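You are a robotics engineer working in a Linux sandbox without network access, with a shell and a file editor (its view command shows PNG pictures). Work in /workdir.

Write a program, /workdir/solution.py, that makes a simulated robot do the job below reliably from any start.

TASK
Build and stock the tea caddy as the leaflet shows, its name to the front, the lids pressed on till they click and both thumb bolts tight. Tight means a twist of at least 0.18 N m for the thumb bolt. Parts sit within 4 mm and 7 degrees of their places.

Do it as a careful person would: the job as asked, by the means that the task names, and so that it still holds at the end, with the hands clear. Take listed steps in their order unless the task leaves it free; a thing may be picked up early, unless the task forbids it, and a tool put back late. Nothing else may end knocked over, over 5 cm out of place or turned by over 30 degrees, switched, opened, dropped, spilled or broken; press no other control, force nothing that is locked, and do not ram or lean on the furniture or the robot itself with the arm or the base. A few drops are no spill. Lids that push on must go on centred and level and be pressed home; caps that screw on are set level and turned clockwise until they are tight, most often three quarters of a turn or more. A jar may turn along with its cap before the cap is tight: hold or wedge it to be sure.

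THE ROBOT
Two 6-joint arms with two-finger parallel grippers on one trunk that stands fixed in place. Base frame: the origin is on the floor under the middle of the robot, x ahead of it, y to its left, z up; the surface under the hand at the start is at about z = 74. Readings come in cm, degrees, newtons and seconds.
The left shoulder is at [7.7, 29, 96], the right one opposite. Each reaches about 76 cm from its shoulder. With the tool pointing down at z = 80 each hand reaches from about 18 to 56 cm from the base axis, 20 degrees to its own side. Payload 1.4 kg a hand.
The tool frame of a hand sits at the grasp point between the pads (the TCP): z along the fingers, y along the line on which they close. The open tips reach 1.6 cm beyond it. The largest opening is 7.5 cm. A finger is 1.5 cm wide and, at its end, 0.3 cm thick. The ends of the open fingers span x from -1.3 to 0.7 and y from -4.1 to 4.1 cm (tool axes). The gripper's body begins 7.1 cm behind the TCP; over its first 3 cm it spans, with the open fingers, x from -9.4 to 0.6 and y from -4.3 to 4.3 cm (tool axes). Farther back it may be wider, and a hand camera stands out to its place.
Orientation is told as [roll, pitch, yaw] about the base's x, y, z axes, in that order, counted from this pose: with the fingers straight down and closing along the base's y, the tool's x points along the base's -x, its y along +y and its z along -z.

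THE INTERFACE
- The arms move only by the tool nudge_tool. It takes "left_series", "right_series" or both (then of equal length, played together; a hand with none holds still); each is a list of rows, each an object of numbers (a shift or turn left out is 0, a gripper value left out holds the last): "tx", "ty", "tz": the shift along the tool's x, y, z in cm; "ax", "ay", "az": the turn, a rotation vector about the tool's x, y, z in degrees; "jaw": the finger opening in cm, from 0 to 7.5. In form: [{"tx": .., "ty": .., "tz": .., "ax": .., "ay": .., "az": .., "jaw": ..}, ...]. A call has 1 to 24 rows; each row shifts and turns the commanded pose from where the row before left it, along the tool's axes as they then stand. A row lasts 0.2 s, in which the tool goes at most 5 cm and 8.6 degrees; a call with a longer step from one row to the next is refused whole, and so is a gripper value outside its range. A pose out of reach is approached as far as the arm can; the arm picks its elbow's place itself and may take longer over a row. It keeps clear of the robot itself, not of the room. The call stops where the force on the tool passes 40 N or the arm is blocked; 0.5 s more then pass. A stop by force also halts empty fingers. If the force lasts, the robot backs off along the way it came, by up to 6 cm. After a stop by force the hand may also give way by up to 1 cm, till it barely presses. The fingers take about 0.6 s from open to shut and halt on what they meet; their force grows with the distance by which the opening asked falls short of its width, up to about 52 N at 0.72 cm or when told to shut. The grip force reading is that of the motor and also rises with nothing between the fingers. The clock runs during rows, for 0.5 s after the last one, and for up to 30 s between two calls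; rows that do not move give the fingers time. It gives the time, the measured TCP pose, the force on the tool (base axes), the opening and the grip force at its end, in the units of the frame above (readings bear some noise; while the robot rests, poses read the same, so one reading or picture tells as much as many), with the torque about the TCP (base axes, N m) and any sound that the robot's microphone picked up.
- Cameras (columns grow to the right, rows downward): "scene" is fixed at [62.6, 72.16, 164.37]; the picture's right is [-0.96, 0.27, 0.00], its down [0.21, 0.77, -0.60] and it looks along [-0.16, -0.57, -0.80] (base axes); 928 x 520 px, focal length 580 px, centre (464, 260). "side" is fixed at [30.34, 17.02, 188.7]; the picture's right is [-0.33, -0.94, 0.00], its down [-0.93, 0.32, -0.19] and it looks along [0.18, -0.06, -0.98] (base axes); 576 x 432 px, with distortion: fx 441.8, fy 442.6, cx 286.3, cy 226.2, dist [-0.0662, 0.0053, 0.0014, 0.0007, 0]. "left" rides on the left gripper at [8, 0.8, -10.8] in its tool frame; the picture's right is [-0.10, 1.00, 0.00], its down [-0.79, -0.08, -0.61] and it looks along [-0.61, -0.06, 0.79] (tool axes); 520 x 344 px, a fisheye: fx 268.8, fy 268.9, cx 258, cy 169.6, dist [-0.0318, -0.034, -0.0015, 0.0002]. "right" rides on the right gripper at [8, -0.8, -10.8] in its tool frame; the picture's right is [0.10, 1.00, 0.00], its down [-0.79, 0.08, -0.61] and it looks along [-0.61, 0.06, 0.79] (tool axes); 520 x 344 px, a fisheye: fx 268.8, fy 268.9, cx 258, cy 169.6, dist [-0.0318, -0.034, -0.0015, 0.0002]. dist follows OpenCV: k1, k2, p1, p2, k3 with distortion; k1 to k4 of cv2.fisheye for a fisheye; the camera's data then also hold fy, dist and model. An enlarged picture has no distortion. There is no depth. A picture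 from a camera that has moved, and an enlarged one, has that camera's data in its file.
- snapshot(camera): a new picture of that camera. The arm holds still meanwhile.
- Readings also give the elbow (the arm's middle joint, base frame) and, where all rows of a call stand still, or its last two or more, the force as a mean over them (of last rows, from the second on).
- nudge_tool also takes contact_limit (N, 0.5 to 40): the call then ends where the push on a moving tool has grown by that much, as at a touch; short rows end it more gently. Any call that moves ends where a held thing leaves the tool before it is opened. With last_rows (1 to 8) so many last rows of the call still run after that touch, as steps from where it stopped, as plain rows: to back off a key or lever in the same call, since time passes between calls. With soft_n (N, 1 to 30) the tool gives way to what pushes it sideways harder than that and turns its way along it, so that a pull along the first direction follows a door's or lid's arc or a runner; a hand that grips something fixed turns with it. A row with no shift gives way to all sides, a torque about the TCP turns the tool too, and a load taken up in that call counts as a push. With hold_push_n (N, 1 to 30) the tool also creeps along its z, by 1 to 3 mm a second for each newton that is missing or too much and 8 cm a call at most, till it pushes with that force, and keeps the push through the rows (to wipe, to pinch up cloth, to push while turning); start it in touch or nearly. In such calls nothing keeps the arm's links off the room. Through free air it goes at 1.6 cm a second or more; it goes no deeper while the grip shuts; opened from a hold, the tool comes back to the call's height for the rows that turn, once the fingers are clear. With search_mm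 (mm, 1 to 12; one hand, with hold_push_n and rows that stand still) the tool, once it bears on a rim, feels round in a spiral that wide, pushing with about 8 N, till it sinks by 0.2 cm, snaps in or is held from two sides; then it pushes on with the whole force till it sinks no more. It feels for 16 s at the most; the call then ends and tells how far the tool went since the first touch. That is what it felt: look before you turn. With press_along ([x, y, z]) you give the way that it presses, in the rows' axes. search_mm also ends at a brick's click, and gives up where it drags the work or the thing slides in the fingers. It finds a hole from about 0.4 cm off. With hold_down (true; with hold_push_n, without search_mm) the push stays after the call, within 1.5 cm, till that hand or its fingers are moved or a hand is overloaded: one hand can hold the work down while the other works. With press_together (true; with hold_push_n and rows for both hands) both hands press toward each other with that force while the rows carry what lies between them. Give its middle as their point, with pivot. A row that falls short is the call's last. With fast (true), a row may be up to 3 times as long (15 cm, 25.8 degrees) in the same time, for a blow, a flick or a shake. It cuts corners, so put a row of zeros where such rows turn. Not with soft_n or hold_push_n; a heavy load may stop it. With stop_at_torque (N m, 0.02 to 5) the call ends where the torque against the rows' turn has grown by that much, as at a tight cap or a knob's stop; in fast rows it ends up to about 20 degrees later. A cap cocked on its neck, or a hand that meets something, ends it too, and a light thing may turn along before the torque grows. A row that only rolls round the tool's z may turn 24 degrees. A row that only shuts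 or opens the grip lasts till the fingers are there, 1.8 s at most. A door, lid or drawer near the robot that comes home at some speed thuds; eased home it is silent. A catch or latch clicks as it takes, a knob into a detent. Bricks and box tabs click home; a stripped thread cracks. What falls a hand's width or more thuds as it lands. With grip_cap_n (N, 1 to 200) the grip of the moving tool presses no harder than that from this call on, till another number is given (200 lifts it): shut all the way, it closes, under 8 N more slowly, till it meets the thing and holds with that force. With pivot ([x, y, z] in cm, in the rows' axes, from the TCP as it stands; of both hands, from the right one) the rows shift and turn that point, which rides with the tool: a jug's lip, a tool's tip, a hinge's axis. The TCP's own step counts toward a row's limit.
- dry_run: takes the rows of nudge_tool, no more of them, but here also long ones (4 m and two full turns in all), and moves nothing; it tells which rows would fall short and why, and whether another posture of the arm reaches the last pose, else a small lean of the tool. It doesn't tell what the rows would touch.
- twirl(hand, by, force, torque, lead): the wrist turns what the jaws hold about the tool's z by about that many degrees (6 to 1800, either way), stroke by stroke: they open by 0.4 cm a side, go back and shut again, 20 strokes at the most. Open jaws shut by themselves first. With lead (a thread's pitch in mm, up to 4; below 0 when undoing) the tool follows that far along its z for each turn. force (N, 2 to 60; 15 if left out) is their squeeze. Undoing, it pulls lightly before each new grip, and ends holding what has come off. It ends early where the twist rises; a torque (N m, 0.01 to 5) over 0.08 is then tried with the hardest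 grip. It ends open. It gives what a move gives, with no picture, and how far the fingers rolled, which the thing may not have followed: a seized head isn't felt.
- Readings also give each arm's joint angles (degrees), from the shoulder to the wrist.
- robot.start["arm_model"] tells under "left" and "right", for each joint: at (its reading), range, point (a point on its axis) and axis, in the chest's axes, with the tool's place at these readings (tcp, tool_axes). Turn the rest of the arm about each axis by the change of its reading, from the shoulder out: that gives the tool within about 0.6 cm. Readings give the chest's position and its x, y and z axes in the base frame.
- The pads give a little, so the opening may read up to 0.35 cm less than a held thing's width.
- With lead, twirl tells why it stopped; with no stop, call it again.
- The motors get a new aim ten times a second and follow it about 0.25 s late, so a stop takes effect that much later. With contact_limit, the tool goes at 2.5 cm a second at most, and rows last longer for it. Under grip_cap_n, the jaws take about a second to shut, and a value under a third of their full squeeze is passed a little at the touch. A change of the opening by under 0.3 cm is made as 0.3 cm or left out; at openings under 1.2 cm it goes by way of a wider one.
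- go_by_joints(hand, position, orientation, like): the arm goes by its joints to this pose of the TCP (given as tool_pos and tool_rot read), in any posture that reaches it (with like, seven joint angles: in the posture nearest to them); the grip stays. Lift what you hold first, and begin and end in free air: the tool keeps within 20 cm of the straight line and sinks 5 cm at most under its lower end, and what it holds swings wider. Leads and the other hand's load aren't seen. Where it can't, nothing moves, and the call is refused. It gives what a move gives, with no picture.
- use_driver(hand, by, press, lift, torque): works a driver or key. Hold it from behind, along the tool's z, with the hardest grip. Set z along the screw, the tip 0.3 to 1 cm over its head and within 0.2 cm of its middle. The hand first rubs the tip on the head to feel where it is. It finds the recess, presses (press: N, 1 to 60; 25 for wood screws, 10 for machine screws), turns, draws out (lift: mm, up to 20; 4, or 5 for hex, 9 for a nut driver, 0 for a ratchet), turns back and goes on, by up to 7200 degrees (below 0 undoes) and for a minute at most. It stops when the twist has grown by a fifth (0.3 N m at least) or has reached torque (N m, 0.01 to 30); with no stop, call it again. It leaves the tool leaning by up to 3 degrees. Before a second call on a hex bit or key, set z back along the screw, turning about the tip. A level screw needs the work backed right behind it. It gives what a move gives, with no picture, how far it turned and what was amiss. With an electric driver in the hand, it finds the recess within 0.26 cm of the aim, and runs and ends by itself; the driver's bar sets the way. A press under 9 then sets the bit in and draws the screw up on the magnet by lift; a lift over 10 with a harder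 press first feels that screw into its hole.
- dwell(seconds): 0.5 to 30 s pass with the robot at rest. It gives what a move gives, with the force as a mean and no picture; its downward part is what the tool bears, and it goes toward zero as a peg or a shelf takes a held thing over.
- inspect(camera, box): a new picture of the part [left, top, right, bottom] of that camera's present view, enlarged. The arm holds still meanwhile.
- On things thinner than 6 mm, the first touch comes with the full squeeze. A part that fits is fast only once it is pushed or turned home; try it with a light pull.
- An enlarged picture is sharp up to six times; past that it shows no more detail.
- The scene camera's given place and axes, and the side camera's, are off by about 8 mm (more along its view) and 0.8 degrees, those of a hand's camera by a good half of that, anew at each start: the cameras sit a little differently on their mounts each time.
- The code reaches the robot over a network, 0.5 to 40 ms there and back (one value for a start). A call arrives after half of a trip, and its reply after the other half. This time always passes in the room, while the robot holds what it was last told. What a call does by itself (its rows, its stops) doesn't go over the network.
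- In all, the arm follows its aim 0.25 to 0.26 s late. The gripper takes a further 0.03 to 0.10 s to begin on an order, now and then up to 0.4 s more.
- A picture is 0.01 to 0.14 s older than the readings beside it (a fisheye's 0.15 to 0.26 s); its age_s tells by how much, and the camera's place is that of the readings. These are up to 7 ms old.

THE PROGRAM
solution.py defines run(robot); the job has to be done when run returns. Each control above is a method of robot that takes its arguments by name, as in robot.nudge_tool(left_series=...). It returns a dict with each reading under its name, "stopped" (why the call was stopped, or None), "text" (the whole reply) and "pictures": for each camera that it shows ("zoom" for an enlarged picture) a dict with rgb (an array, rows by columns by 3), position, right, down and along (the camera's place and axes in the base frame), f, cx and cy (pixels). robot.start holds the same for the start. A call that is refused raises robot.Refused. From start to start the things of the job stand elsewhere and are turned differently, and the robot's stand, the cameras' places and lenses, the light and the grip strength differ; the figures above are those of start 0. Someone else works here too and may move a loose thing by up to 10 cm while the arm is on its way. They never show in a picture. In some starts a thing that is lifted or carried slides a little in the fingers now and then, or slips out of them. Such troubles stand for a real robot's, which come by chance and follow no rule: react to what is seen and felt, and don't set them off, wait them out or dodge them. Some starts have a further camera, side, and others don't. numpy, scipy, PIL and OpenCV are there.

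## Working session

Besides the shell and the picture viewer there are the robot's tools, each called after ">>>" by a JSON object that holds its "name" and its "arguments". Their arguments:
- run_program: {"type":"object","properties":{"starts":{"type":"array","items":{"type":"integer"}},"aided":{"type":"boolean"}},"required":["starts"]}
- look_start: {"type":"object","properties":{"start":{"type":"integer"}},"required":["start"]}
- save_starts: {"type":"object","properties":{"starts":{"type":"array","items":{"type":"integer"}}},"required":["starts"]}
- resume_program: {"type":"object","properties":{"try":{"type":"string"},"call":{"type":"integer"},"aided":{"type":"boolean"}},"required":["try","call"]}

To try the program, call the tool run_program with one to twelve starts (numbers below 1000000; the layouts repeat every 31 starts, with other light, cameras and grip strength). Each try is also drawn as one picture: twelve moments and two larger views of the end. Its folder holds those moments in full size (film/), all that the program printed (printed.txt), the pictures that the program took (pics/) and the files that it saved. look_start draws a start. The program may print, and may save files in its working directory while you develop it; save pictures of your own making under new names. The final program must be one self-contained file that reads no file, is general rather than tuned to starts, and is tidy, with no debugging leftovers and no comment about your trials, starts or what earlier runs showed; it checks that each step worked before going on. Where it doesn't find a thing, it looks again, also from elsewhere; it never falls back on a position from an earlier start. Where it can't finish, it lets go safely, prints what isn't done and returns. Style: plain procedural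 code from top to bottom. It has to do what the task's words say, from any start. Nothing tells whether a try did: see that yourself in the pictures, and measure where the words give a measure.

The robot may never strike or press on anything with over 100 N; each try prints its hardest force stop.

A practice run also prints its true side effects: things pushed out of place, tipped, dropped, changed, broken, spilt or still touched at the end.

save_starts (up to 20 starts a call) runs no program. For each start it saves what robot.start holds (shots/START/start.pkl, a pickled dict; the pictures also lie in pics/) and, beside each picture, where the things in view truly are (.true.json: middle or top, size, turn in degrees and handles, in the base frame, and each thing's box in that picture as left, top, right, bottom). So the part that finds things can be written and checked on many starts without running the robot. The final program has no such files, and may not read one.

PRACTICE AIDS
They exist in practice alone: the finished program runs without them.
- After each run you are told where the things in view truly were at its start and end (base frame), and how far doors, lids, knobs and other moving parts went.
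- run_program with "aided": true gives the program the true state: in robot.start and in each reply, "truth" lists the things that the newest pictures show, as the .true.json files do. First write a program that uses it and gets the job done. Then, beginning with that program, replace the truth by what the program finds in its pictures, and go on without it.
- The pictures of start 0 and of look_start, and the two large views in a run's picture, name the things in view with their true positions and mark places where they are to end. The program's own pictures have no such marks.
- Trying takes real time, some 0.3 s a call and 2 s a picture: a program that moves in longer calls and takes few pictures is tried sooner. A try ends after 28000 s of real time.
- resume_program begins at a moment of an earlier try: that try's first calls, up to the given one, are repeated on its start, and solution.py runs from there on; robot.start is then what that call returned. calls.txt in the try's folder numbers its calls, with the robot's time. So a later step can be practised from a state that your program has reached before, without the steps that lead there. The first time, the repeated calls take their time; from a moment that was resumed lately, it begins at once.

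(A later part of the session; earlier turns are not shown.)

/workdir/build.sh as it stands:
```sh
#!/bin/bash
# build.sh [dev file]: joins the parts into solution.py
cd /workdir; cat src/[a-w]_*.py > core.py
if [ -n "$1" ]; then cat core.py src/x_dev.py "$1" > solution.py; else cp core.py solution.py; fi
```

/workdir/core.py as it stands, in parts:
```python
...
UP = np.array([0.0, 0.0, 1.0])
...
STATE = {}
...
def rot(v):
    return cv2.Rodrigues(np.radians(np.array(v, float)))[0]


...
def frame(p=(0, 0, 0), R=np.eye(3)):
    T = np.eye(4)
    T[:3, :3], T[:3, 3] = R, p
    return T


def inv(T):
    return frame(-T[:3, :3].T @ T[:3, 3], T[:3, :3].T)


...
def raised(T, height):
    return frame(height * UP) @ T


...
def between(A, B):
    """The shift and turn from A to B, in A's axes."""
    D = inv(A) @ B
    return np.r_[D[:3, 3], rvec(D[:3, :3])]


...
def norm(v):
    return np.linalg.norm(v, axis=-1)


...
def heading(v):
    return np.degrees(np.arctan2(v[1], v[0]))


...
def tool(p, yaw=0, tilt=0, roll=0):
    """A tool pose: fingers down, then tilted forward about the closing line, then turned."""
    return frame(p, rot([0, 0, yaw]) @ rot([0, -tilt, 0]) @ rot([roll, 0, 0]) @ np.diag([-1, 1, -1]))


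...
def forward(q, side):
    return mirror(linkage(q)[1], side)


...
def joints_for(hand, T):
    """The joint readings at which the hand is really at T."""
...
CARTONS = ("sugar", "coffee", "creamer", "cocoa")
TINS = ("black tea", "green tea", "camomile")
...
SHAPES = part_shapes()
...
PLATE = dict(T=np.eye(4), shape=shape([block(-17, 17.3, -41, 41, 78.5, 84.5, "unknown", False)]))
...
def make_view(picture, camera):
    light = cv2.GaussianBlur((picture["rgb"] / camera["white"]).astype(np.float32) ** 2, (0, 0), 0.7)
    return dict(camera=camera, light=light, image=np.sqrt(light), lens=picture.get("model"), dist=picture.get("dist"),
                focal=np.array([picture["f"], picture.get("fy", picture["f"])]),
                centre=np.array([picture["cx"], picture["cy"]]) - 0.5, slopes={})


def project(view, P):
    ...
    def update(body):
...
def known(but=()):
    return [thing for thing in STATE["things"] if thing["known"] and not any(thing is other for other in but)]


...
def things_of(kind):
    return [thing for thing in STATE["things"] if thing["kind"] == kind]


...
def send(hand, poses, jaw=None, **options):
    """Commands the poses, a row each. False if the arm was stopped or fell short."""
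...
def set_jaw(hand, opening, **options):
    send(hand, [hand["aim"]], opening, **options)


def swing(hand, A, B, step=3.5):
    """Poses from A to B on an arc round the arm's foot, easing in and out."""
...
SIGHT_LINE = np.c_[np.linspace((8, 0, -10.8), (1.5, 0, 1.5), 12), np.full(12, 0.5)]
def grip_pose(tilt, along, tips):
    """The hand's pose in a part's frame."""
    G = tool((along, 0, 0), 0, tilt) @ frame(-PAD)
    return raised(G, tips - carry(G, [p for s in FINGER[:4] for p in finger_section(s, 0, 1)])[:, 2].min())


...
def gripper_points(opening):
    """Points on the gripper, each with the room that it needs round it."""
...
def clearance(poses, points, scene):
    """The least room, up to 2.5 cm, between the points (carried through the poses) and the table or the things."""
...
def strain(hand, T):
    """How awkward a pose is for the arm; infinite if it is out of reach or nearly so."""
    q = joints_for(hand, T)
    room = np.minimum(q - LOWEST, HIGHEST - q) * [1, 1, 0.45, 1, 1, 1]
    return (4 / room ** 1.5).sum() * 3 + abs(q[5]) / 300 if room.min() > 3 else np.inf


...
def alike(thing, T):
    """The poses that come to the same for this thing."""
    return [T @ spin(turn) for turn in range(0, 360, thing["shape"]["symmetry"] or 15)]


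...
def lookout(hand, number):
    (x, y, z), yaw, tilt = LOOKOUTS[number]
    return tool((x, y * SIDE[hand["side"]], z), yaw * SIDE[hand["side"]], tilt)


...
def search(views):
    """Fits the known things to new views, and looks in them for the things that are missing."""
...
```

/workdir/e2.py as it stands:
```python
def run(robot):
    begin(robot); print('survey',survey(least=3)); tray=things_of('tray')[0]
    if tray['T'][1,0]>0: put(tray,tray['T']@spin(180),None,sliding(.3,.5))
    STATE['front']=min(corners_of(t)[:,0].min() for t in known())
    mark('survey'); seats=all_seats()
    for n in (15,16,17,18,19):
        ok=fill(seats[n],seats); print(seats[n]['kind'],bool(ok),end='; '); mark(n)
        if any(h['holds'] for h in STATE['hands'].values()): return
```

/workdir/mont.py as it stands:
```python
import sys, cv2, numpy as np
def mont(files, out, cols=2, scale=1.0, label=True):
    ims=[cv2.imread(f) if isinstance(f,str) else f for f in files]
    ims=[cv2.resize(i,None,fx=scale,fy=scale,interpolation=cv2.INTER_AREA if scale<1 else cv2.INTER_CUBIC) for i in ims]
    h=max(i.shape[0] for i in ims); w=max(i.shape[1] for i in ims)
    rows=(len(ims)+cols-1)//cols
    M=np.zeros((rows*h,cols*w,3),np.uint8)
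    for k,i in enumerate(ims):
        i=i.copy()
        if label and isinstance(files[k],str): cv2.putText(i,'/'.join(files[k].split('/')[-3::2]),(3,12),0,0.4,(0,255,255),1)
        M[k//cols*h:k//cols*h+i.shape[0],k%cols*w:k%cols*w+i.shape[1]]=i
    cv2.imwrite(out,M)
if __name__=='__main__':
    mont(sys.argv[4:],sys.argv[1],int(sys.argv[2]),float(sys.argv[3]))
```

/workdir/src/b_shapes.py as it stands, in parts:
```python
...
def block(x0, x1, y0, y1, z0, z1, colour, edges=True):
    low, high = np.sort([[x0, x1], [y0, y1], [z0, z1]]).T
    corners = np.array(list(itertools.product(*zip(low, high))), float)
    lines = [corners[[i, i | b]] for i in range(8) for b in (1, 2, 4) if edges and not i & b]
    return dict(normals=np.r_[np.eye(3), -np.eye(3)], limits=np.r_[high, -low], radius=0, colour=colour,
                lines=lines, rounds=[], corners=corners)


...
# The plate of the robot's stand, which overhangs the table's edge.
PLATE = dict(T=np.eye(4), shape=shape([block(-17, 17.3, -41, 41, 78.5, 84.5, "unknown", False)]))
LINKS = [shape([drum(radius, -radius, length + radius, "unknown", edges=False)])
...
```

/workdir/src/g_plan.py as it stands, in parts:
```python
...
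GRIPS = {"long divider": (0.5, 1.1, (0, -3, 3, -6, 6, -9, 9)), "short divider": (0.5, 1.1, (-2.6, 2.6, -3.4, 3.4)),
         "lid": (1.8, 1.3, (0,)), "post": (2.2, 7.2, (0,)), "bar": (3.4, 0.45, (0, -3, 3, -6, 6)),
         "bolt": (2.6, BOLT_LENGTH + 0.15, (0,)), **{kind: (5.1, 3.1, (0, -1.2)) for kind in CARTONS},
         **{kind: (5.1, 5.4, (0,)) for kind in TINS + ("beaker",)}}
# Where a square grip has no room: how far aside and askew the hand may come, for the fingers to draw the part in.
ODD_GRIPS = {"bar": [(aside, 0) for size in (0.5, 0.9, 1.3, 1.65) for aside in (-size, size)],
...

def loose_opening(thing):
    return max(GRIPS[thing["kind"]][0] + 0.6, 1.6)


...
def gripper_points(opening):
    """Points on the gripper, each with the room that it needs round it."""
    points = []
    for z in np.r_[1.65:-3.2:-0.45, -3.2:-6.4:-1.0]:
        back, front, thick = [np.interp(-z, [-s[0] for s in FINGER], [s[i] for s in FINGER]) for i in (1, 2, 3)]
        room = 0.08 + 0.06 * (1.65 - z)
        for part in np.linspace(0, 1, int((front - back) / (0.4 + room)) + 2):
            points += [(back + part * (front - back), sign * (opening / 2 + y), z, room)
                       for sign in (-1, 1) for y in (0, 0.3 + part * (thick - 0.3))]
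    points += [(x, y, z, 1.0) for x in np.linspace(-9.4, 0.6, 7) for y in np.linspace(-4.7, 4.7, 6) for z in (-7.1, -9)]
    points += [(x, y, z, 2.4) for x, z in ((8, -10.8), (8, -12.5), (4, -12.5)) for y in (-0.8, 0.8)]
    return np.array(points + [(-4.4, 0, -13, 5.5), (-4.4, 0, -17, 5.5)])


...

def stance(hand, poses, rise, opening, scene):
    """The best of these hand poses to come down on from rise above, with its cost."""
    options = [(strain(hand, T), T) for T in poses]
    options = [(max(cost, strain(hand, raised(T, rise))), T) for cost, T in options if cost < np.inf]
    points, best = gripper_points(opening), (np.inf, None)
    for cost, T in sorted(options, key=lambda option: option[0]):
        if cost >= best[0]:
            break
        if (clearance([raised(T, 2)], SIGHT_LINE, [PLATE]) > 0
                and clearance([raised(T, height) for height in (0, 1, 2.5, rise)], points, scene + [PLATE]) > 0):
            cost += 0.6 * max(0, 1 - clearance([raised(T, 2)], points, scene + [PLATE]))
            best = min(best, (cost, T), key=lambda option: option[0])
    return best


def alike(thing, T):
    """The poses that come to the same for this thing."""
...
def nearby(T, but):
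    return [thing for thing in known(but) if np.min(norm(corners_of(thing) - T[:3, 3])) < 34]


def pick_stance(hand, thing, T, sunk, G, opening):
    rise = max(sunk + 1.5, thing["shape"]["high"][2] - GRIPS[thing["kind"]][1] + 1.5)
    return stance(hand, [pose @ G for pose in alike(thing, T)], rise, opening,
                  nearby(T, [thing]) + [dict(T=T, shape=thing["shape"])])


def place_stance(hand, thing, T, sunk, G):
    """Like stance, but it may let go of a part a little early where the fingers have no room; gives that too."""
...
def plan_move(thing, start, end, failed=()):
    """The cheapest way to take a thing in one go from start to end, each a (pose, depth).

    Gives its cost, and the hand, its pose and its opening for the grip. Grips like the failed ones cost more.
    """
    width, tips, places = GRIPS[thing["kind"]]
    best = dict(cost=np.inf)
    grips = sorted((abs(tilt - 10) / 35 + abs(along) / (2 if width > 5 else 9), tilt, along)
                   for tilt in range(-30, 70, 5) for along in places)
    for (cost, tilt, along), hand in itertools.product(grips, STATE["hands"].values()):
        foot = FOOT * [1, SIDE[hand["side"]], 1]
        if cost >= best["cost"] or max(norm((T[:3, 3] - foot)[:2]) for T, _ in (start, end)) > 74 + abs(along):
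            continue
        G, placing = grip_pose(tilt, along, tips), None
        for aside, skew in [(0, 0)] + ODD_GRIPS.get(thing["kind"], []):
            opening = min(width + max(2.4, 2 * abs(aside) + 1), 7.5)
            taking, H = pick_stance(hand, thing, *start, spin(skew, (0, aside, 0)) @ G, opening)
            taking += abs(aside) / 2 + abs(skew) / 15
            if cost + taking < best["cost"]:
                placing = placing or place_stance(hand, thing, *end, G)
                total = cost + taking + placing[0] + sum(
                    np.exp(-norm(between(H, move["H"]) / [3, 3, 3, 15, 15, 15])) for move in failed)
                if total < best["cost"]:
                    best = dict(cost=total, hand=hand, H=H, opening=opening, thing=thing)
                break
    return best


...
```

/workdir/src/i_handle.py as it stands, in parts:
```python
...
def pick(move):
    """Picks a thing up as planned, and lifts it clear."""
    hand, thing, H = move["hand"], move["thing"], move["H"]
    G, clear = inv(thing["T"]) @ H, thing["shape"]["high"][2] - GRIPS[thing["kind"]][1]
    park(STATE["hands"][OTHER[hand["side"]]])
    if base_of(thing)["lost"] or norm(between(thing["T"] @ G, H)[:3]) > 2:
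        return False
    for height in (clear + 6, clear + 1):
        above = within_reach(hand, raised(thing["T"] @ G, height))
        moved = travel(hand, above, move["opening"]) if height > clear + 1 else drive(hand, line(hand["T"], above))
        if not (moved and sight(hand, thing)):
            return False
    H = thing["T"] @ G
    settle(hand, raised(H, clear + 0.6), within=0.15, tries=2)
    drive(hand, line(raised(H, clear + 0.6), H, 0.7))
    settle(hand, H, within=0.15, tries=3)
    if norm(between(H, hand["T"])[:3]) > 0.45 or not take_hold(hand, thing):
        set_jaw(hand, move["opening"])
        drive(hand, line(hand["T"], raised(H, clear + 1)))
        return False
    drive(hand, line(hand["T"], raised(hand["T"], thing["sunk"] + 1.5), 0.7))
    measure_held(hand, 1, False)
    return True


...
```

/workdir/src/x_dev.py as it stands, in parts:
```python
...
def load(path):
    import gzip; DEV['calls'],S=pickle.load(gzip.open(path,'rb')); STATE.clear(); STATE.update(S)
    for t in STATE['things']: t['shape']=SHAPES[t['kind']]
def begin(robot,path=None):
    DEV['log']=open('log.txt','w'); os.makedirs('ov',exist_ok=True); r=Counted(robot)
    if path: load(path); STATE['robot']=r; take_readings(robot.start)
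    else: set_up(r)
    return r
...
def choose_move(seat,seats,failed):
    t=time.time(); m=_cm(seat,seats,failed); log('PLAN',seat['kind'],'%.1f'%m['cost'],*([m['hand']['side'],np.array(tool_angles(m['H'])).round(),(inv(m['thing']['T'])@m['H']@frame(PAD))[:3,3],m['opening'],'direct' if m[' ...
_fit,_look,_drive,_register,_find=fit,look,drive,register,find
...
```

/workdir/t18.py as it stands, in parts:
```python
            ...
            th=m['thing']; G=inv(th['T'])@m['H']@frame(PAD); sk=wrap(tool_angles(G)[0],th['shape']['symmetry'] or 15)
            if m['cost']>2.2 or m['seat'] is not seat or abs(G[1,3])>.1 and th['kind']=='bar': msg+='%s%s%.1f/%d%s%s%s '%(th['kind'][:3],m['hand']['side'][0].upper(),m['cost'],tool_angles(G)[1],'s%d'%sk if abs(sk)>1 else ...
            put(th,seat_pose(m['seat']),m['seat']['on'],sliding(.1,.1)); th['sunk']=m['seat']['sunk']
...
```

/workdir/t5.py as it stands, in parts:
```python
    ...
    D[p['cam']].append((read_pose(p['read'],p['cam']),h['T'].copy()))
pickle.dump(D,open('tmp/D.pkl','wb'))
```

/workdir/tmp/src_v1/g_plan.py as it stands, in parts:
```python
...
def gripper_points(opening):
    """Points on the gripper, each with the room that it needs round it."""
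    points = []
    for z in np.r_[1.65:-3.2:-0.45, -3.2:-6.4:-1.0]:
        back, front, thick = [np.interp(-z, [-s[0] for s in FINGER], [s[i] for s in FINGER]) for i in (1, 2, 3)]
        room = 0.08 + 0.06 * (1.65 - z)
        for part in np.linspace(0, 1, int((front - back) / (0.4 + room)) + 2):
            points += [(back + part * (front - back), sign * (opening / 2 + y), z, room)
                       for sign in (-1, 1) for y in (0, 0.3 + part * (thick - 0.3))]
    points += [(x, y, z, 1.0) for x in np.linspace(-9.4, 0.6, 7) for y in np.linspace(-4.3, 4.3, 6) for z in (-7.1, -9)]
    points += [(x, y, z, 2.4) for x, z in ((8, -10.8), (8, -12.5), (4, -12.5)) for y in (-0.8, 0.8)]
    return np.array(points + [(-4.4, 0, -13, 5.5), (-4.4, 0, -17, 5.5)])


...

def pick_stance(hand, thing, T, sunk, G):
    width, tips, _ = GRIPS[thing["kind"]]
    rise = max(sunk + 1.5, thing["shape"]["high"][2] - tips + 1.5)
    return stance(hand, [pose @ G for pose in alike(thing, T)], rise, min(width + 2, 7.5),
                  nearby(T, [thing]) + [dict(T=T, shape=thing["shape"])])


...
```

```bash
cd /workdir; cat > t19.py <<'E'
import sys,time,pickle,os
exec(open('core.py').read()+open('src/x_dev.py').read())
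for s in (4,5,6):
    STATE.clear(); STATE.update(pickle.load(open(f'tmp/S{s}.pkl','rb')))
    for t in STATE['things']: t.update(shape=SHAPES[t['kind']])
    th=things_of('bar')[0]; print(s,th['T'][:3,3],heading(th['T'][:,0]))
    for side in ('left','right'):
      h=STATE['hands'][side]
      for tilt in (0,20):
        for aside in (-1.3,-.9,.9,1.3):
          G=frame((0,aside,0))@grip_pose(tilt,0,.45)
          for P in alike(th,th['T']):
            H=P@G; c=strain(h,H)
            if c<99 and H[0,3]>th['T'][0,3]:
                pts=gripper_points(3.4+max(2.4,2*abs(aside)+1)); gaps=[(round(clearance([raised(H,z) for z in (0,1,2.5,3)],pts,[t]),2),t.get('kind','plate')) for t in known()+[PLATE]]
                print('  ',side,tilt,aside,'%.1f'%c,sorted(gaps)[:2],'%.2f'%clearance([raised(H,2)],SIGHT_LINE,[PLATE]))
E
python3 t19.py
```

```text
4 [21.74  6.02 74.  ] 90.04679437575318
   left 0 0.9 0.4 [(np.float64(-0.77), 'plate'), (np.float64(0.31), 'bar')] 2.10
   left 0 1.3 0.4 [(np.float64(-0.77), 'plate'), (np.float64(0.31), 'bar')] 2.10
   left 20 0.9 0.6 [(np.float64(-0.78), 'plate'), (np.float64(0.3), 'bar')] 1.76
   left 20 1.3 0.6 [(np.float64(-0.78), 'plate'), (np.float64(0.3), 'bar')] 1.76
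   right 0 -1.3 0.3 [(np.float64(-0.77), 'plate'), (np.float64(0.31), 'bar')] 2.10
   right 0 -0.9 0.3 [(np.float64(-0.77), 'plate'), (np.float64(0.31), 'bar')] 2.10
   right 20 -1.3 0.3 [(np.float64(-0.77), 'plate'), (np.float64(0.3), 'bar')] 1.76
   right 20 -0.9 0.3 [(np.float64(-0.77), 'plate'), (np.float64(0.3), 'bar')] 1.76
5 [21.71  4.24 74.  ] 91.09893024855785
   left 0 0.9 0.3 [(np.float64(-0.83), 'plate'), (np.float64(0.31), 'bar')] 2.10
   left 0 1.3 0.3 [(np.float64(-0.83), 'plate'), (np.float64(-0.16), 'long rack')] 2.10
   left 20 0.9 0.5 [(np.float64(-0.87), 'plate'), (np.float64(0.3), 'bar')] 1.76
   left 20 1.3 0.5 [(np.float64(-0.87), 'plate'), (np.float64(-0.15), 'long rack')] 1.76
   right 0 -1.3 0.3 [(np.float64(-0.79), 'plate'), (np.float64(-0.13), 'long rack')] 2.10
   right 0 -0.9 0.3 [(np.float64(-0.79), 'plate'), (np.float64(0.31), 'bar')] 2.10
   right 20 -1.3 0.3 [(np.float64(-0.74), 'plate'), (np.float64(-0.09), 'long rack')] 1.76
   right 20 -0.9 0.3 [(np.float64(-0.74), 'plate'), (np.float64(0.3), 'bar')] 1.76
6 [21.26 -7.03 74.  ] 84.2754464226735
   left 0 0.9 0.3 [(np.float64(-1.74), 'plate'), (np.float64(0.31), 'bar')] 2.10
   left 0 1.3 0.3 [(np.float64(-1.34), 'plate'), (np.float64(-0.3), 'long rack')] 2.10
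   left 20 0.9 0.3 [(np.float64(-0.95), 'plate'), (np.float64(0.3), 'bar')] 1.76
   left 20 1.3 0.3 [(np.float64(-0.9), 'plate'), (np.float64(-0.29), 'long rack')] 1.76
   right 0 -1.3 0.3 [(np.float64(-1.34), 'plate'), (np.float64(-0.3), 'long rack')] 2.10
   right 0 -0.9 0.4 [(np.float64(-1.34), 'plate'), (np.float64(0.31), 'bar')] 2.10
   right 20 -1.3 0.7 [(np.float64(-1.57), 'plate'), (np.float64(-0.29), 'long rack')] 1.76
   right 20 -0.9 0.7 [(np.float64(-1.57), 'plate'), (np.float64(0.3), 'bar')] 1.76
```

```bash
cd /workdir; cat > t24.py <<'E'
import sys,time,pickle,os,json
exec(open('core.py').read()+open('src/x_dev.py').read())
from mont import mont
ims=[]
for s in (0,4,5,6):
    STATE.clear(); STATE.update(pickle.load(open(f'tmp/S{s}.pkl','rb')))
    d=json.load(open(f'shots/{s}/pics/000_scene.true.json')); d=d['things'] if isinstance(d,dict) else d
    A=[];B=[]
    for t in d:
        for th in known():
            if th['kind'] in CARTONS+TINS+('beaker','bar') and th['kind'] in t['name']: A.append(th['T'][:2,3]); B.append(t['centre'][:2])
    A,B=np.array(A),np.array(B); M=cv2.estimateAffinePartial2D(B,A)[0]; print(s,(A-B).mean(0),M.round(3).tolist())
    pic=pickle.load(open(f'shots/{s}/start.pkl','rb'))['pictures']['scene']; cam=STATE['cameras']['scene']; v=make_view(pic,cam)
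    im=cv2.resize((255*np.clip(pic['rgb'][...,::-1]/255.,0,1)**.55).astype(np.uint8),None,fx=2,fy=2,interpolation=cv2.INTER_CUBIC)
    for z,col in ((84.5,(0,0,255)),(78.5,(0,255,0))):
        P=np.array([(17.3,-41,z),(17.3,41,z),(-17,41,z),(-17,-41,z)]); P[:,:2]=P[:,:2]@M[:,:2].T+M[:,2]
        cv2.polylines(im,[((project(v,P)+.5)*2).astype(np.int32)],True,col,1,cv2.LINE_AA)
    ims.append(im)
mont(ims,'tmp/a.png',2,.55)
E
python3 t24.py
```

```text
0 [ 0.35 -0.01] [[1.005, -0.002, 0.1], [0.002, 1.005, -0.141]]
4 [-0.59  0.52] [[1.006, -0.001, -0.791], [0.001, 1.006, 0.406]]
5 [-0.85  0.62] [[1.005, -0.007, -1.046], [0.007, 1.005, 0.344]]
6 [-0.08 -0.17] [[1.006, 0.006, -0.31], [-0.006, 1.006, 0.081]]
```

View /workdir/tmp/a.png

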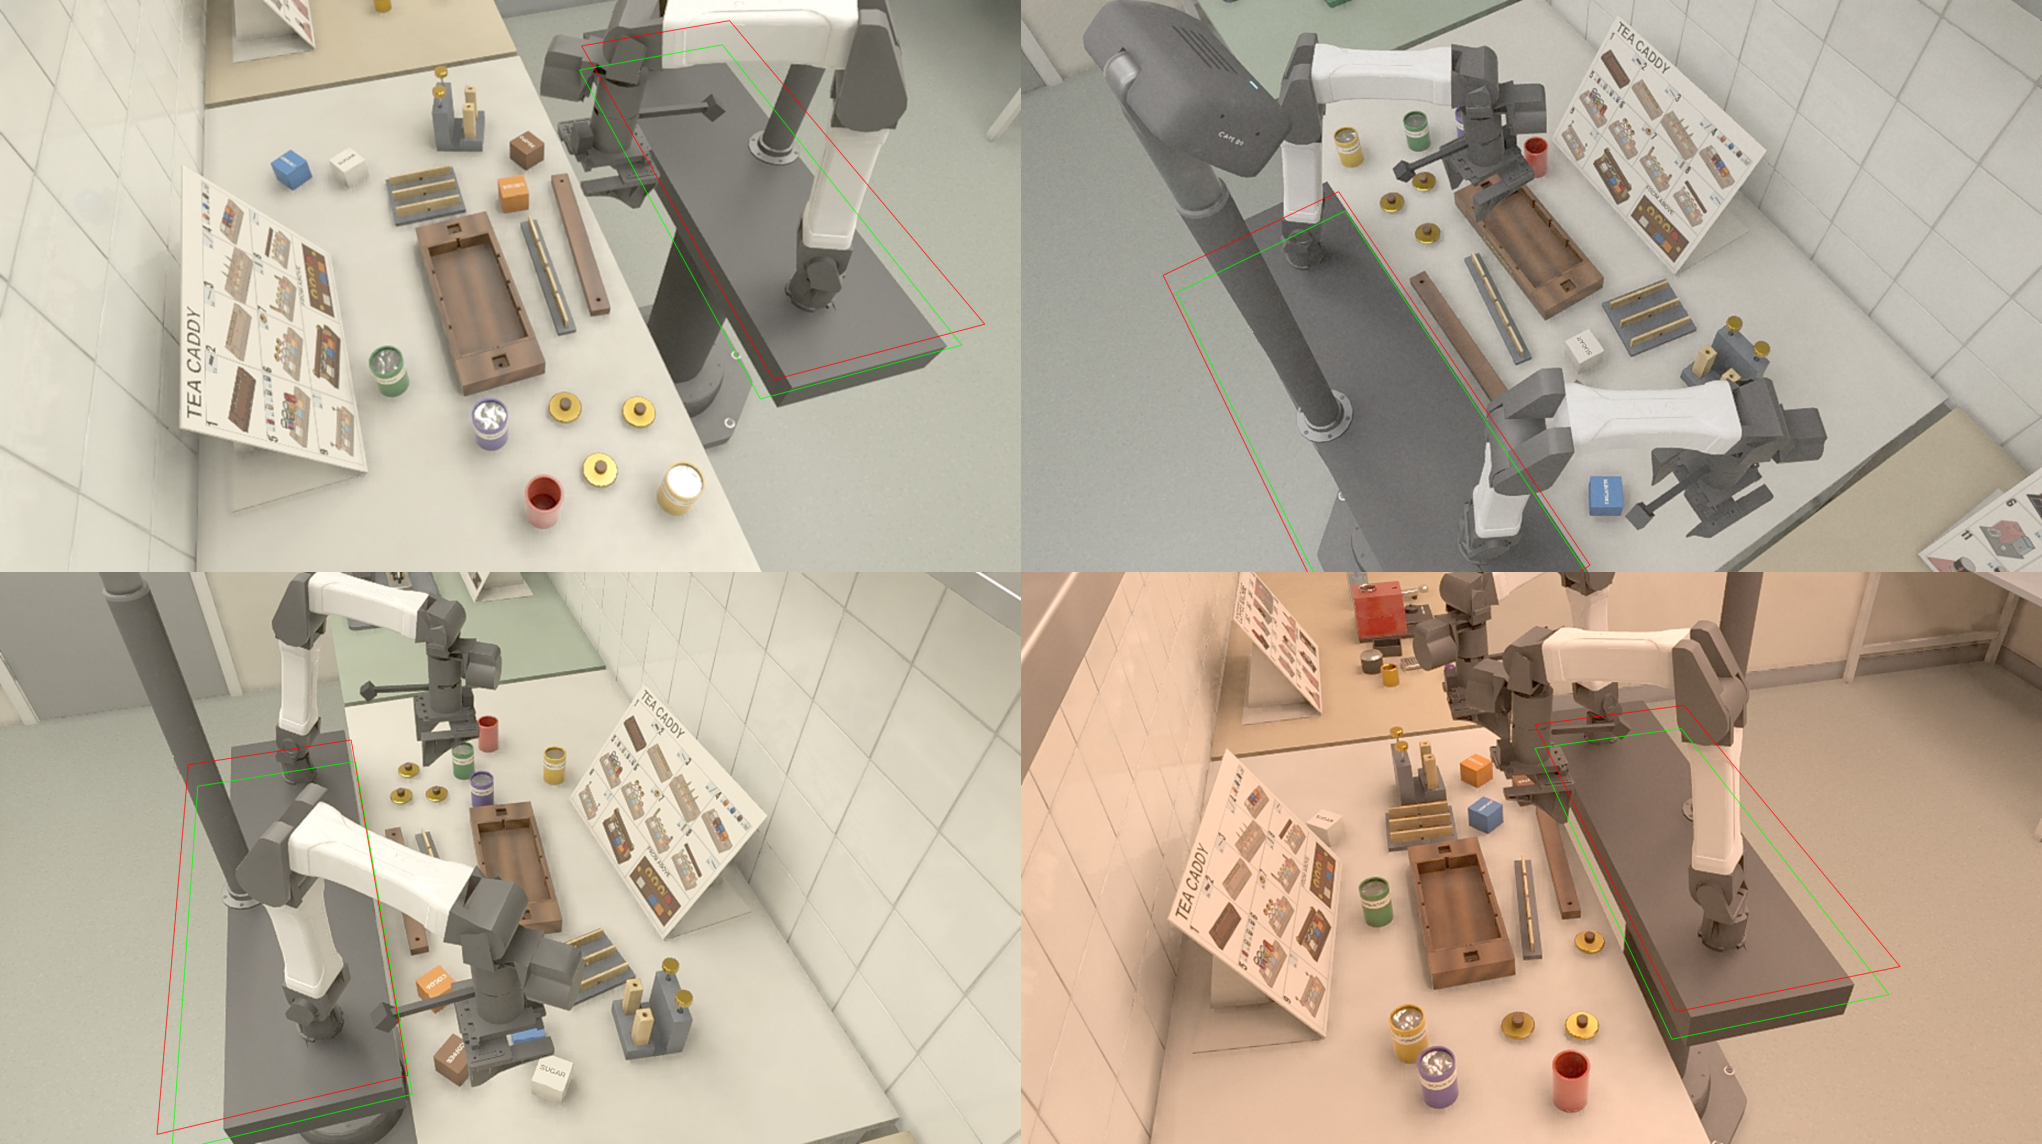

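```bash
cd /workdir; cat > t25.py <<'E'
import sys,time,pickle,os,json
exec(open('core.py').read()+open('src/x_dev.py').read())
from scipy.optimize import least_squares
Ms={0:[[1.005,-0.002,0.1],[0.002,1.005,-0.141]],4:[[1.006,-0.001,-0.791],[0.001,1.006,0.406]],5:[[1.005,-0.007,-1.046],[0.007,1.005,0.344]],6:[[1.006,0.006,-0.31],[-0.006,1.006,0.081]]}
V={}
for s in Ms:
    STATE.clear(); STATE.update(pickle.load(open(f'tmp/S{s}.pkl','rb')))
    V[s]=make_view(pickle.load(open(f'shots/{s}/start.pkl','rb'))['pictures']['scene'],STATE['cameras']['scene'])
def tri(obs):
    f=lambda p: np.concatenate([project(V[s],np.r_[np.array(Ms[s])@[p[0],p[1],1],p[2]])+.5-np.array(uv)/1.1 for s,uv in obs.items()])
    r=least_squares(f,[16,42,83]); print(r.x,r.fun)
tri({0:(791,388),6:(667,442),4:(308,184)})
tri({0:(779,406),6:(666,465)})
tri({0:(945,345),6:(833,414),5:(231,174)})
D=pickle.load(open('tmp/D.pkl','rb')) if 0 else pickle.load(open('runs/015_start6/D.pkl','rb'))
for d in D:
    if d[1]==77 and d[0] in(0,15): print(d[:4],d[4][:230].replace('\n',' '))
E
python3 t25.py
```

```text
[16.38 42.92 85.68] [-1.12 -1.42  0.84  1.22 -0.53 -0.8 ]
[16.69 43.63 81.71] [ 1.41 -1.58 -1.4   1.53]
[-7.86 43.27 85.76] [ 0.55  1.9  -0.16 -1.96  0.52  1.04]
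(0, 77, -90, 0) left hand would fall short: row 2 (row 2: the arm would meet the robot's body; short by 17.0 cm and 0.0 degrees; no clear posture reaches the last pose from here)
(0, 77, -90, 25) left hand would fall short: row 2 (row 2: the arm would meet the robot's body; short by 17.0 cm and 0.0 degrees; no clear posture reaches the last pose from here)
(0, 77, -45, 10) left hand would fall short: row 2 (row 2: the arm would meet the robot's body; short by 18.1 cm and 0.0 degrees; no clear posture reaches the last pose from here)
(0, 77, 0, 0) left hand would fall short: row 2 (row 2: the arm would meet the robot's body; short by 11.3 cm and 0.0 degrees; no clear posture reaches the last pose from here)
(0, 77, 0, 25) left hand would fall short: row 2 (row 2: the arm would meet the robot's body; short by 24.9 cm and 0.0 degrees; no clear posture reaches the last pose from here)
(0, 77, 60, 10) left hand would fall short: row 2 (row 2: joint 6 at its end (1 is at the shoulder); short by 17.5 cm and 0.0 degrees; no clear posture reaches the last pose from here)
(15, 77, -90, 0) left hand would fall short: row 2 (row 2: the arm would meet the robot's body; short by 17.0 cm and 0.0 degrees; no clear posture reaches the last pose from here)
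(15, 77, -90, 25) left hand would fall short: row 2 (row 2: the arm would meet the robot's body; short by 17.0 cm and 0.0 degrees; no clear posture reaches the last pose from here)
(15, 77, -45, 10) left hand would fall short: row 2 (row 2: the arm would meet the robot's body; short by 18.1 cm and 0.0 degrees; no clear posture reaches the last pose from here)
(15, 77, 0, 0) left hand would fall short: row 2 (row 2: the arm would meet the robot's body; short by 11.2 cm and 0.0 degrees; no clear posture reaches the last pose from here)
(15, 77, 0, 25) left hand would fall short: row 2 (row 2: the arm would meet the robot's body; short by 25.1 cm and 0.0 degrees; no clear posture reaches the last pose from here)
(15, 77, 60, 10) left hand would fall short: row 2 (row 2: the arm would meet the robot's body; short by 16.9 cm and 0.0 degrees; no clear posture reaches the last pose from here)
```

```bash
cd /workdir; cat > e3.py <<'E'
def run(robot):
    import re
    begin(robot); h=STATE['hands']['left']; r=STATE['hands']['right']; send(r,swing(r,r['aim'],lookout(r,0)))
    for jaw in (7.5,5.8,3.4):
      set_jaw(h,jaw); out=[]
      for z,yaw,tilt,roll in ((74,-90,0,0),(75.5,-90,0,0),(77,-90,0,0),(80,-90,0,0),(84,-90,0,0),(76,-90,-25,0),(76,-90,40,0),(76,-90,0,8),(76,-90,0,-8),(76,0,0,0),(77,0,0,0),(80,0,0,0),(76,0,-15,0),(76,0,25,0),(76,-45,0,0)):
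            A=tool((34,5,z),yaw,tilt,roll); B=tool((10,5,z),yaw,tilt,roll)
            rows=[dict(zip(("tx","ty","tz","ax","ay","az"),map(float,between(a,b)))) for a,b in ((h['aim'],A),(A,B))]
            t=robot.dry_run(left_series=rows)['text']; m=re.search(r'short by ([0-9.]+)',t)
            out.append('%s:%s%s'%((z,yaw,tilt,roll) if jaw==7.5 else '','%.1f'%(10+float(m.group(1))) if m else '-','' if 'body' in t else '?'))
      print(jaw,' '.join(out))
E
./build.sh e3.py
```

```text
(no output)
```

>>> {"name": "run_program", "arguments": {"starts": [6]}}

```text
start 6: the program ran to its end; ended at 7 s after 49 calls; force stops 0; side effects: none; picture: runs/017_start6/film.png
truly, at the start (base frame, cm): tea caddy middle [42.0, 3.3, 76.0], turned -90.0 degrees; long divider middle [29.8, 4.6, 75.8], turned -99.0 degrees; short divider middle [45.4, -19.0, 75.8], turned -93.0 degrees; short divider middle [45.2, -23.2, 75.8], turned -93.0 degrees; short divider middle [45.0, -27.4, 75.8], turned -93.0 degrees; sugar carton middle [63.4, -25.2, 76.3], turned 140.0 degrees; coffee carton middle [22.0, -28.8, 76.3], turned 7.0 degrees; creamer carton middle [32.2, -21.9, 76.3], turned 40.0 degrees; cocoa carton middle [31.0, -38.5, 76.3], turned 126.0 degrees; black tea tin middle [50.2, 38.8, 77.7], turned 71.0 degrees; green tea tin middle [55.5, 0.7, 77.7], turned -69.0 degrees; camomile tin middle [53.2, 30.5, 77.7], turned 77.0 degrees; spoon beaker middle [32.9, 43.7, 77.7], turned 21.0 degrees; handle post middle [41.2, -34.2, 79.2], turned -88.0 degrees; handle post middle [41.4, -39.8, 79.2], turned -88.0 degrees; handle bar middle [21.5, -7.0, 75.0], turned -95.0 degrees
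truly, at the end (base frame, cm): tea caddy middle [42.0, 3.3, 76.0], turned -90.0 degrees; long divider middle [29.8, 4.6, 75.8], turned -99.0 degrees; short divider middle [45.4, -19.0, 75.8], turned -93.0 degrees; short divider middle [45.2, -23.2, 75.8], turned -93.0 degrees; short divider middle [45.0, -27.4, 75.8], turned -93.0 degrees; sugar carton middle [63.4, -25.2, 76.3], turned 140.0 degrees; coffee carton middle [22.0, -28.8, 76.3], turned 7.0 degrees; creamer carton middle [32.2, -21.9, 76.3], turned 40.0 degrees; cocoa carton middle [31.0, -38.5, 76.3], turned 126.0 degrees; black tea tin middle [50.2, 38.8, 77.7], turned 71.0 degrees; green tea tin middle [55.5, 0.7, 77.7], turned -69.0 degrees; camomile tin middle [53.2, 30.5, 77.7], turned 77.0 degrees; spoon beaker middle [32.9, 43.7, 77.7], turned 21.0 degrees; handle post middle [41.2, -34.2, 79.2], turned -88.0 degrees; handle post middle [41.4, -39.8, 79.2], turned -88.0 degrees; handle bar middle [21.5, -7.0, 75.0], turned -95.0 degrees
7.5 (74, -90, 0, 0):23.0 (75.5, -90, 0, 0):23.0 (77, -90, 0, 0):23.0 (80, -90, 0, 0):23.0 (84, -90, 0, 0):21.3 (76, -90, -25, 0):23.0 (76, -90, 40, 0):22.8 (76, -90, 0, 8):24.0 (76, -90, 0, -8):22.2 (76, 0, 0, 0):17.2 (77, 0, 0, 0):17.2 (80, 0, 0, 0):17.2 (76, 0, -15, 0):16.3 (76, 0, 25, 0):30.8 (76, -45, 0, 0):21.4
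5.8 :22.1 :22.1 :22.1 :22.1 :20.5 :22.1 :21.9 :23.0 :21.3 :17.2 :17.2 :17.2 :16.3 :30.8 :20.8
3.4 :21.0 :21.0 :21.0 :21.0 :19.1 :21.0 :20.8 :22.1 :20.2 :17.2 :17.2 :17.2 :16.3 :30.8 :19.9
```

```bash
cd /workdir; cat > ed.py <<'E'
def sub(f,a,b,n=1):
    s=open('/workdir/src/'+f).read(); assert s.count(a)>=1,(f,a); open('/workdir/src/'+f,'w').write(s.replace(a,b) if n==0 else s.replace(a,b,n))
def span(f,a,b,new):
    s=open('/workdir/src/'+f).read(); i=s.index(a); j=s.index(b,i) if b else len(s); open('/workdir/src/'+f,'w').write(s[:i]+new+s[j:])
E
python3 - <<'E'
from ed import *
sub('b_shapes.py','block(-17, 17.3, -41, 41, 78.5, 84.5,','block(-8, 16.5, -43, 43, 81.5, 85.7,')
span('g_plan.py','# Where a square grip','PAD =','''# Where a square grip has no room: how far aside, aslant and askew the hand may come, for the fingers to right the part.
ODD_GRIPS = {"bar": [(0.7 * i, -slant * i, 0) for slant in (0, 6, 11) for i in (-1, 1)],
             **{kind: [(0, 0, skew) for skew in (-10, 10, -18, 18)] for kind in CARTONS}}
''')
sub('g_plan.py','np.linspace(-4.7, 4.7, 6)','np.linspace(-4.3, 4.3, 6)')
sub('g_plan.py','[(-4.4, 0, -13, 5.5), (-4.4, 0, -17, 5.5)]','[(-4.4, 0, -14, 4.8), (-4.4, 0, -18, 5.5)]')
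span('g_plan.py','        if (clearance([raised(T, 2)], SIGHT','            best = min(best, (cost, T)','''        # The arm shuns the plate by its readings, which differ from where it really is.
        shunned = dict(PLATE, T=T @ inv(forward(joints_for(hand, T), hand["side"])))
        if (clearance([raised(T, 2)], SIGHT_LINE, [PLATE]) > 0
                and clearance([raised(T, height) for height in (0, 1, 2.5, rise)], points, scene + [shunned]) > 0):
            cost += 0.6 * max(0, 1 - clearance([raised(T, 2)], points, scene))
            cost += max(0, 0.7 - clearance([T], points[points[:, 2] < -3], [PLATE, shunned]))
''')
span('g_plan.py','        G, placing = grip_pose','    return best\n\n\ndef free_spots','''        G, placing = grip_pose(tilt, along, tips), None
        for aside, slant, skew in [(0, 0, 0)] + ODD_GRIPS.get(thing["kind"], []):
            odd = frame((0, aside, tips + 0.045 * abs(slant)), rot([slant, 0, skew])) @ frame(-tips * UP)
            total = cost + abs(aside) / 4 + abs(slant) / 20 + abs(skew) / 15
            taking, H = pick_stance(hand, thing, *start, odd @ G) if total < best["cost"] else (np.inf, None)
            if total + taking < best["cost"]:
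                placing = placing or place_stance(hand, thing, *end, G)
                total += taking + placing[0] + sum(
                    np.exp(-norm(between(H, move["H"]) / np.repeat([3, 15], 3))) for move in failed)
                if total < best["cost"]:
                    best = dict(cost=total, hand=hand, H=H, thing=thing)
''')
sub('g_plan.py','def pick_stance(hand, thing, T, sunk, G, opening):','def pick_stance(hand, thing, T, sunk, G):')
sub('g_plan.py','rise, opening,\n                  nearby(T, [thing]) +','rise, wide_opening(thing),\n                  nearby(T, [thing]) +')
sub('g_plan.py','def loose_opening(thing):','''def wide_opening(thing):
    return min(GRIPS[thing["kind"]][0] + 2.4, 7.5)


def loose_opening(thing):''')
sub('g_plan.py','the hand, its pose and its opening for the grip','the hand and its pose for the grip')
sub('i_handle.py','move["opening"]','wide_opening(thing)',0)
sub('x_dev.py',"m['opening'],","")
E
./build.sh e2.py;  sed -i "s/'a%.1f'%G\[1,3\]/'a%.1f r%d'%(G[1,3],tool_angles(G)[2])/" t18.py; export OMP_NUM_THREADS=1; (python3 t18.py 0 1 2 3 4 5 > tmp/o1 2>&1 &  python3 t18.py 6 8 10 13 14 18 > tmp/o2 2>&1; wait); cat tmp/o1 tmp/o2
```

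```text
0: shoR4.0/30> sugR3.1/50> creamer!!! posR2.1/10> bolR4.4/45>  23s
1: posR2.0/9> bolR3.7/39>  12s
2: creR2.6/49s-10  13s
3:  11s
4: creR2.7/-5> cocL2.2/40 posR2.0/10> barL1.4/9s1a-0.8 r-6 bolR3.6/35>  16s
5: cofR2.7/-5> barL1.4/9s1a-0.8 r-6  15s
6: cofR2.9/-14> lid!!! barL1.5/14s1a-0.8 r-6  13s
8: shoR2.5/35 posR2.6/39> bolR2.4/64  18s
10: shoR4.5/29> shoR4.5/29> posR2.4/14> bolR4.0/49>  14s
13: shoR4.1/35> shoR2.6/49 cofR2.7/25> creR2.5/10> beaL2.9/59 posL2.4/64 barL2.3/-24a-0.0 r0 bolR4.4/49>  35s
14: creR5.2/55s18 posR1.8/10> bolR3.9/35>  15s
18: posR2.2/10> bolR2.2/65  9s
```

>>> {"name": "run_program", "arguments": {"starts": [1,5,6,8], "aided": true}}

```text
start 1: the program ran to its end; ended at 258 s after 190 calls; force stops 0; side effects: caddy bolt is still touched; picture: runs/018_start1/film.png
truly, at the start (base frame, cm): tea caddy middle [46.4, 20.3, 76.0], turned -91.0 degrees; long divider middle [33.3, 16.8, 75.8], turned -86.0 degrees; short divider middle [48.4, -1.8, 75.8], turned -89.0 degrees; short divider middle [48.4, -6.0, 75.8], turned -89.0 degrees; short divider middle [48.4, -10.2, 75.8], turned -89.0 degrees; sugar carton middle [36.5, -5.5, 76.3], turned -83.0 degrees; coffee carton middle [26.0, -20.6, 76.3], turned 20.0 degrees; creamer carton middle [35.2, -21.2, 76.3], turned -30.0 degrees; cocoa carton middle [34.1, -13.3, 76.3], turned 1.0 degrees; black tea tin middle [60.5, 54.4, 77.7], turned 46.0 degrees; green tea tin middle [26.0, 59.2, 77.7], turned 39.0 degrees; camomile tin middle [43.8, 43.9, 77.7], turned -174.0 degrees; spoon beaker middle [44.3, 60.3, 77.7], turned 91.0 degrees; handle post middle [51.7, -17.6, 79.2], turned -101.0 degrees; handle post middle [50.6, -23.1, 79.2], turned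 -101.0 degrees; handle bar middle [25.3, 21.5, 75.0], turned -95.0 degrees
truly, at the end (base frame, cm): tea caddy middle [46.4, 20.3, 76.0], turned -91.0 degrees; long divider middle [33.3, 16.8, 75.8], turned -86.0 degrees; short divider middle [48.4, -1.8, 75.8], turned -89.0 degrees; short divider middle [48.4, -6.0, 75.8], turned -89.0 degrees; short divider middle [48.4, -10.2, 75.8], turned -89.0 degrees; sugar carton middle [36.5, -5.5, 76.3], turned -83.0 degrees; coffee carton middle [26.0, -20.6, 76.3], turned 20.0 degrees; creamer carton middle [35.2, -21.2, 76.3], turned -30.0 degrees; cocoa carton middle [34.1, -13.3, 76.3], turned 1.0 degrees; black tea tin middle [60.5, 54.4, 77.7], turned 46.0 degrees; green tea tin middle [26.0, 59.2, 77.7], turned 39.0 degrees; camomile tin middle [43.8, 43.9, 77.7], turned -174.0 degrees; spoon beaker middle [44.3, 60.3, 77.7], turned 91.0 degrees; handle post middle [46.6, 34.5, 81.6], turned 89.0 degrees; handle post middle [46.2, 6.1, 81.6], turned -91.0 degrees; handle bar middle [46.3, 20.3, 86.8], turned -91.0 degrees
survey True
post True; post True; bar True; bolt False;

start 5: the program ran to its end; ended at 323 s after 241 calls; force stops 0; side effects: caddy bolt is still touched; picture: runs/018_start5/film.png
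truly, at the start (base frame, cm): tea caddy middle [44.1, 2.8, 76.0], turned -95.0 degrees; long divider middle [29.3, 5.4, 75.8], turned -86.0 degrees; short divider middle [50.1, -18.8, 75.8], turned -78.0 degrees; short divider middle [50.9, -22.9, 75.8], turned -78.0 degrees; short divider middle [51.8, -27.0, 75.8], turned -78.0 degrees; sugar carton middle [38.7, -42.8, 76.3], turned -36.0 degrees; coffee carton middle [25.0, -36.0, 76.3], turned -139.0 degrees; creamer carton middle [37.1, -33.9, 76.3], turned 174.0 degrees; cocoa carton middle [24.4, -22.2, 76.3], turned -154.0 degrees; black tea tin middle [43.0, 24.7, 77.7], turned -18.0 degrees; green tea tin middle [41.2, 36.0, 77.7], turned 72.0 degrees; camomile tin middle [60.7, 29.0, 77.7], turned 53.0 degrees; spoon beaker middle [48.9, 44.4, 77.7], turned 177.0 degrees; handle post middle [54.7, -34.4, 79.2], turned -96.0 degrees; handle post middle [54.2, -40.0, 79.2], turned -96.0 degrees; handle bar middle [22.7, 3.7, 75.0], turned -89.0 degrees
truly, at the end (base frame, cm): tea caddy middle [44.1, 2.8, 76.0], turned -95.0 degrees; long divider middle [29.3, 5.4, 75.8], turned -86.0 degrees; short divider middle [50.1, -18.8, 75.8], turned -78.0 degrees; short divider middle [50.9, -22.9, 75.8], turned -78.0 degrees; short divider middle [51.8, -27.0, 75.8], turned -78.0 degrees; sugar carton middle [38.7, -42.8, 76.3], turned -36.0 degrees; coffee carton middle [25.0, -36.0, 76.3], turned -139.0 degrees; creamer carton middle [37.1, -33.9, 76.3], turned 174.0 degrees; cocoa carton middle [24.4, -22.2, 76.3], turned -154.0 degrees; black tea tin middle [43.0, 24.7, 77.7], turned -18.0 degrees; green tea tin middle [41.2, 36.0, 77.7], turned 72.0 degrees; camomile tin middle [60.7, 29.0, 77.7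], turned 53.0 degrees; spoon beaker middle [48.9, 44.4, 77.7], turned 177.0 degrees; handle post middle [45.4, 17.0, 81.6], turned -5.0 degrees; handle post middle [42.8, -11.3, 81.6], turned -95.0 degrees; handle bar middle [44.0, 2.8, 86.8], turned -95.0 degrees
survey True
post True; post True; bar True; bolt True; bolt False;

start 6: the program crashed; ended at 325 s after 212 calls; force stops 0; side effects: none; picture: runs/018_start6/film.png
truly, at the start (base frame, cm): tea caddy middle [42.0, 3.3, 76.0], turned -90.0 degrees; long divider middle [29.8, 4.6, 75.8], turned -99.0 degrees; short divider middle [45.4, -19.0, 75.8], turned -93.0 degrees; short divider middle [45.2, -23.2, 75.8], turned -93.0 degrees; short divider middle [45.0, -27.4, 75.8], turned -93.0 degrees; sugar carton middle [63.4, -25.2, 76.3], turned 140.0 degrees; coffee carton middle [22.0, -28.8, 76.3], turned 7.0 degrees; creamer carton middle [32.2, -21.9, 76.3], turned 40.0 degrees; cocoa carton middle [31.0, -38.5, 76.3], turned 126.0 degrees; black tea tin middle [50.2, 38.8, 77.7], turned 71.0 degrees; green tea tin middle [55.5, 0.7, 77.7], turned -69.0 degrees; camomile tin middle [53.2, 30.5, 77.7], turned 77.0 degrees; spoon beaker middle [32.9, 43.7, 77.7], turned 21.0 degrees; handle post middle [41.2, -34.2, 79.2], turned -88.0 degrees; handle post middle [41.4, -39.8, 79.2], turned -88.0 degrees; handle bar middle [21.5, -7.0, 75.0], turned -95.0 degrees
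truly, at the end (base frame, cm): tea caddy middle [42.0, 3.3, 76.0], turned -90.0 degrees; long divider middle [29.8, 4.6, 75.8], turned -99.0 degrees; short divider middle [45.4, -19.0, 75.8], turned -93.0 degrees; short divider middle [45.2, -23.2, 75.8], turned -93.0 degrees; short divider middle [45.0, -27.4, 75.8], turned -93.0 degrees; sugar carton middle [63.4, -25.2, 76.3], turned 140.0 degrees; coffee carton middle [22.0, -28.8, 76.3], turned 7.0 degrees; creamer carton middle [32.2, -21.9, 76.3], turned 40.0 degrees; cocoa carton middle [31.0, -38.5, 76.3], turned 126.0 degrees; black tea tin middle [50.2, 38.8, 77.7], turned 71.0 degrees; green tea tin middle [55.5, 0.7, 77.7], turned -69.0 degrees; camomile tin middle [53.2, 30.5, 77.7], turned 77.0 degrees; spoon beaker middle [32.9, 43.7, 77.7], turned 21.0 degrees; handle post middle [42.0, -10.9, 81.6], turned -90.0 degrees; handle post middle [42.0, 17.6, 81.6], turned 1.0 degrees; handle bar middle [42.0, 3.3, 86.8], turned -90.0 degrees
survey True
post True; post True; bar True; bolt True; Traceback (most recent call last):
  File "<frozen runpy>", line 203, in _run_module_as_main
  File "<frozen runpy>", line 88, in _run_code
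  File "solution.py", line 1681, in run
    ok=fill(seats[n],seats); print(seats[n]['kind'],bool(ok),end='; '); mark(n)
  File "solution.py", line 1567, in fill
    if pick(move) and place(hand, move["seat"]):
       ~~~~^^^^^^
  File "solution.py", line 1444, in pick
    measure_held(hand, 1, False)
    ~~~~~~~~~~~~^^^^^^^^^^^^^^^^
  File "solution.py", line 1410, in measure_held
    raise Dropped
<run_path>.Dropped

start 8: the program ran to its end; ended at 323 s after 237 calls; force stops 0; side effects: caddy bolt is still touched; picture: runs/018_start8/film.png
truly, at the start (base frame, cm): tea caddy middle [52.3, 4.5, 76.0], turned -90.0 degrees; long divider middle [40.5, 1.7, 75.8], turned -96.0 degrees; short divider middle [57.8, -16.6, 75.8], turned -92.0 degrees; short divider middle [57.6, -20.8, 75.8], turned -92.0 degrees; short divider middle [57.4, -25.0, 75.8], turned -92.0 degrees; sugar carton middle [48.2, -37.7, 76.3], turned -103.0 degrees; coffee carton middle [57.2, -47.3, 76.3], turned 30.0 degrees; creamer carton middle [33.7, -21.8, 76.3], turned -102.0 degrees; cocoa carton middle [42.1, -19.4, 76.3], turned -23.0 degrees; black tea tin middle [41.5, 45.7, 77.7], turned 63.0 degrees; green tea tin middle [68.5, 40.0, 77.7], turned -113.0 degrees; camomile tin middle [51.1, 46.5, 77.7], turned -104.0 degrees; spoon beaker middle [64.7, 22.0, 77.7], turned -66.0 degrees; handle post middle [56.6, -31.7, 79.2], turned -86.0 degrees; handle post middle [57.0, -37.3, 79.2], turned -86.0 degrees; handle bar middle [33.4, 3.0, 75.0], turned -87.0 degrees
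truly, at the end (base frame, cm): tea caddy middle [52.4, 4.5, 76.0], turned -90.0 degrees; long divider middle [40.5, 1.7, 75.8], turned -96.0 degrees; short divider middle [57.8, -16.6, 75.8], turned -92.0 degrees; short divider middle [57.6, -20.8, 75.8], turned -92.0 degrees; short divider middle [57.4, -25.0, 75.8], turned -92.0 degrees; sugar carton middle [48.2, -37.7, 76.3], turned -103.0 degrees; coffee carton middle [57.2, -47.3, 76.3], turned 30.0 degrees; creamer carton middle [33.7, -21.8, 76.3], turned -102.0 degrees; cocoa carton middle [42.1, -19.4, 76.3], turned -23.0 degrees; black tea tin middle [41.5, 45.7, 77.7], turned 63.0 degrees; green tea tin middle [68.5, 40.0, 77.7], turned -113.0 degrees; camomile tin middle [51.1, 46.5, 77.7], turned -104.0 degrees; spoon beaker middle [64.7, 22.0, 77.7], turned -66.0 degrees; handle post middle [52.4, 18.8, 81.6], turned 0.0 degrees; handle post middle [52.4, -9.7, 81.6], turned -90.0 degrees; handle bar middle [52.4, 4.6, 86.8], turned -90.0 degrees
survey True
post True; post True; bar True; bolt True; bolt False;
```

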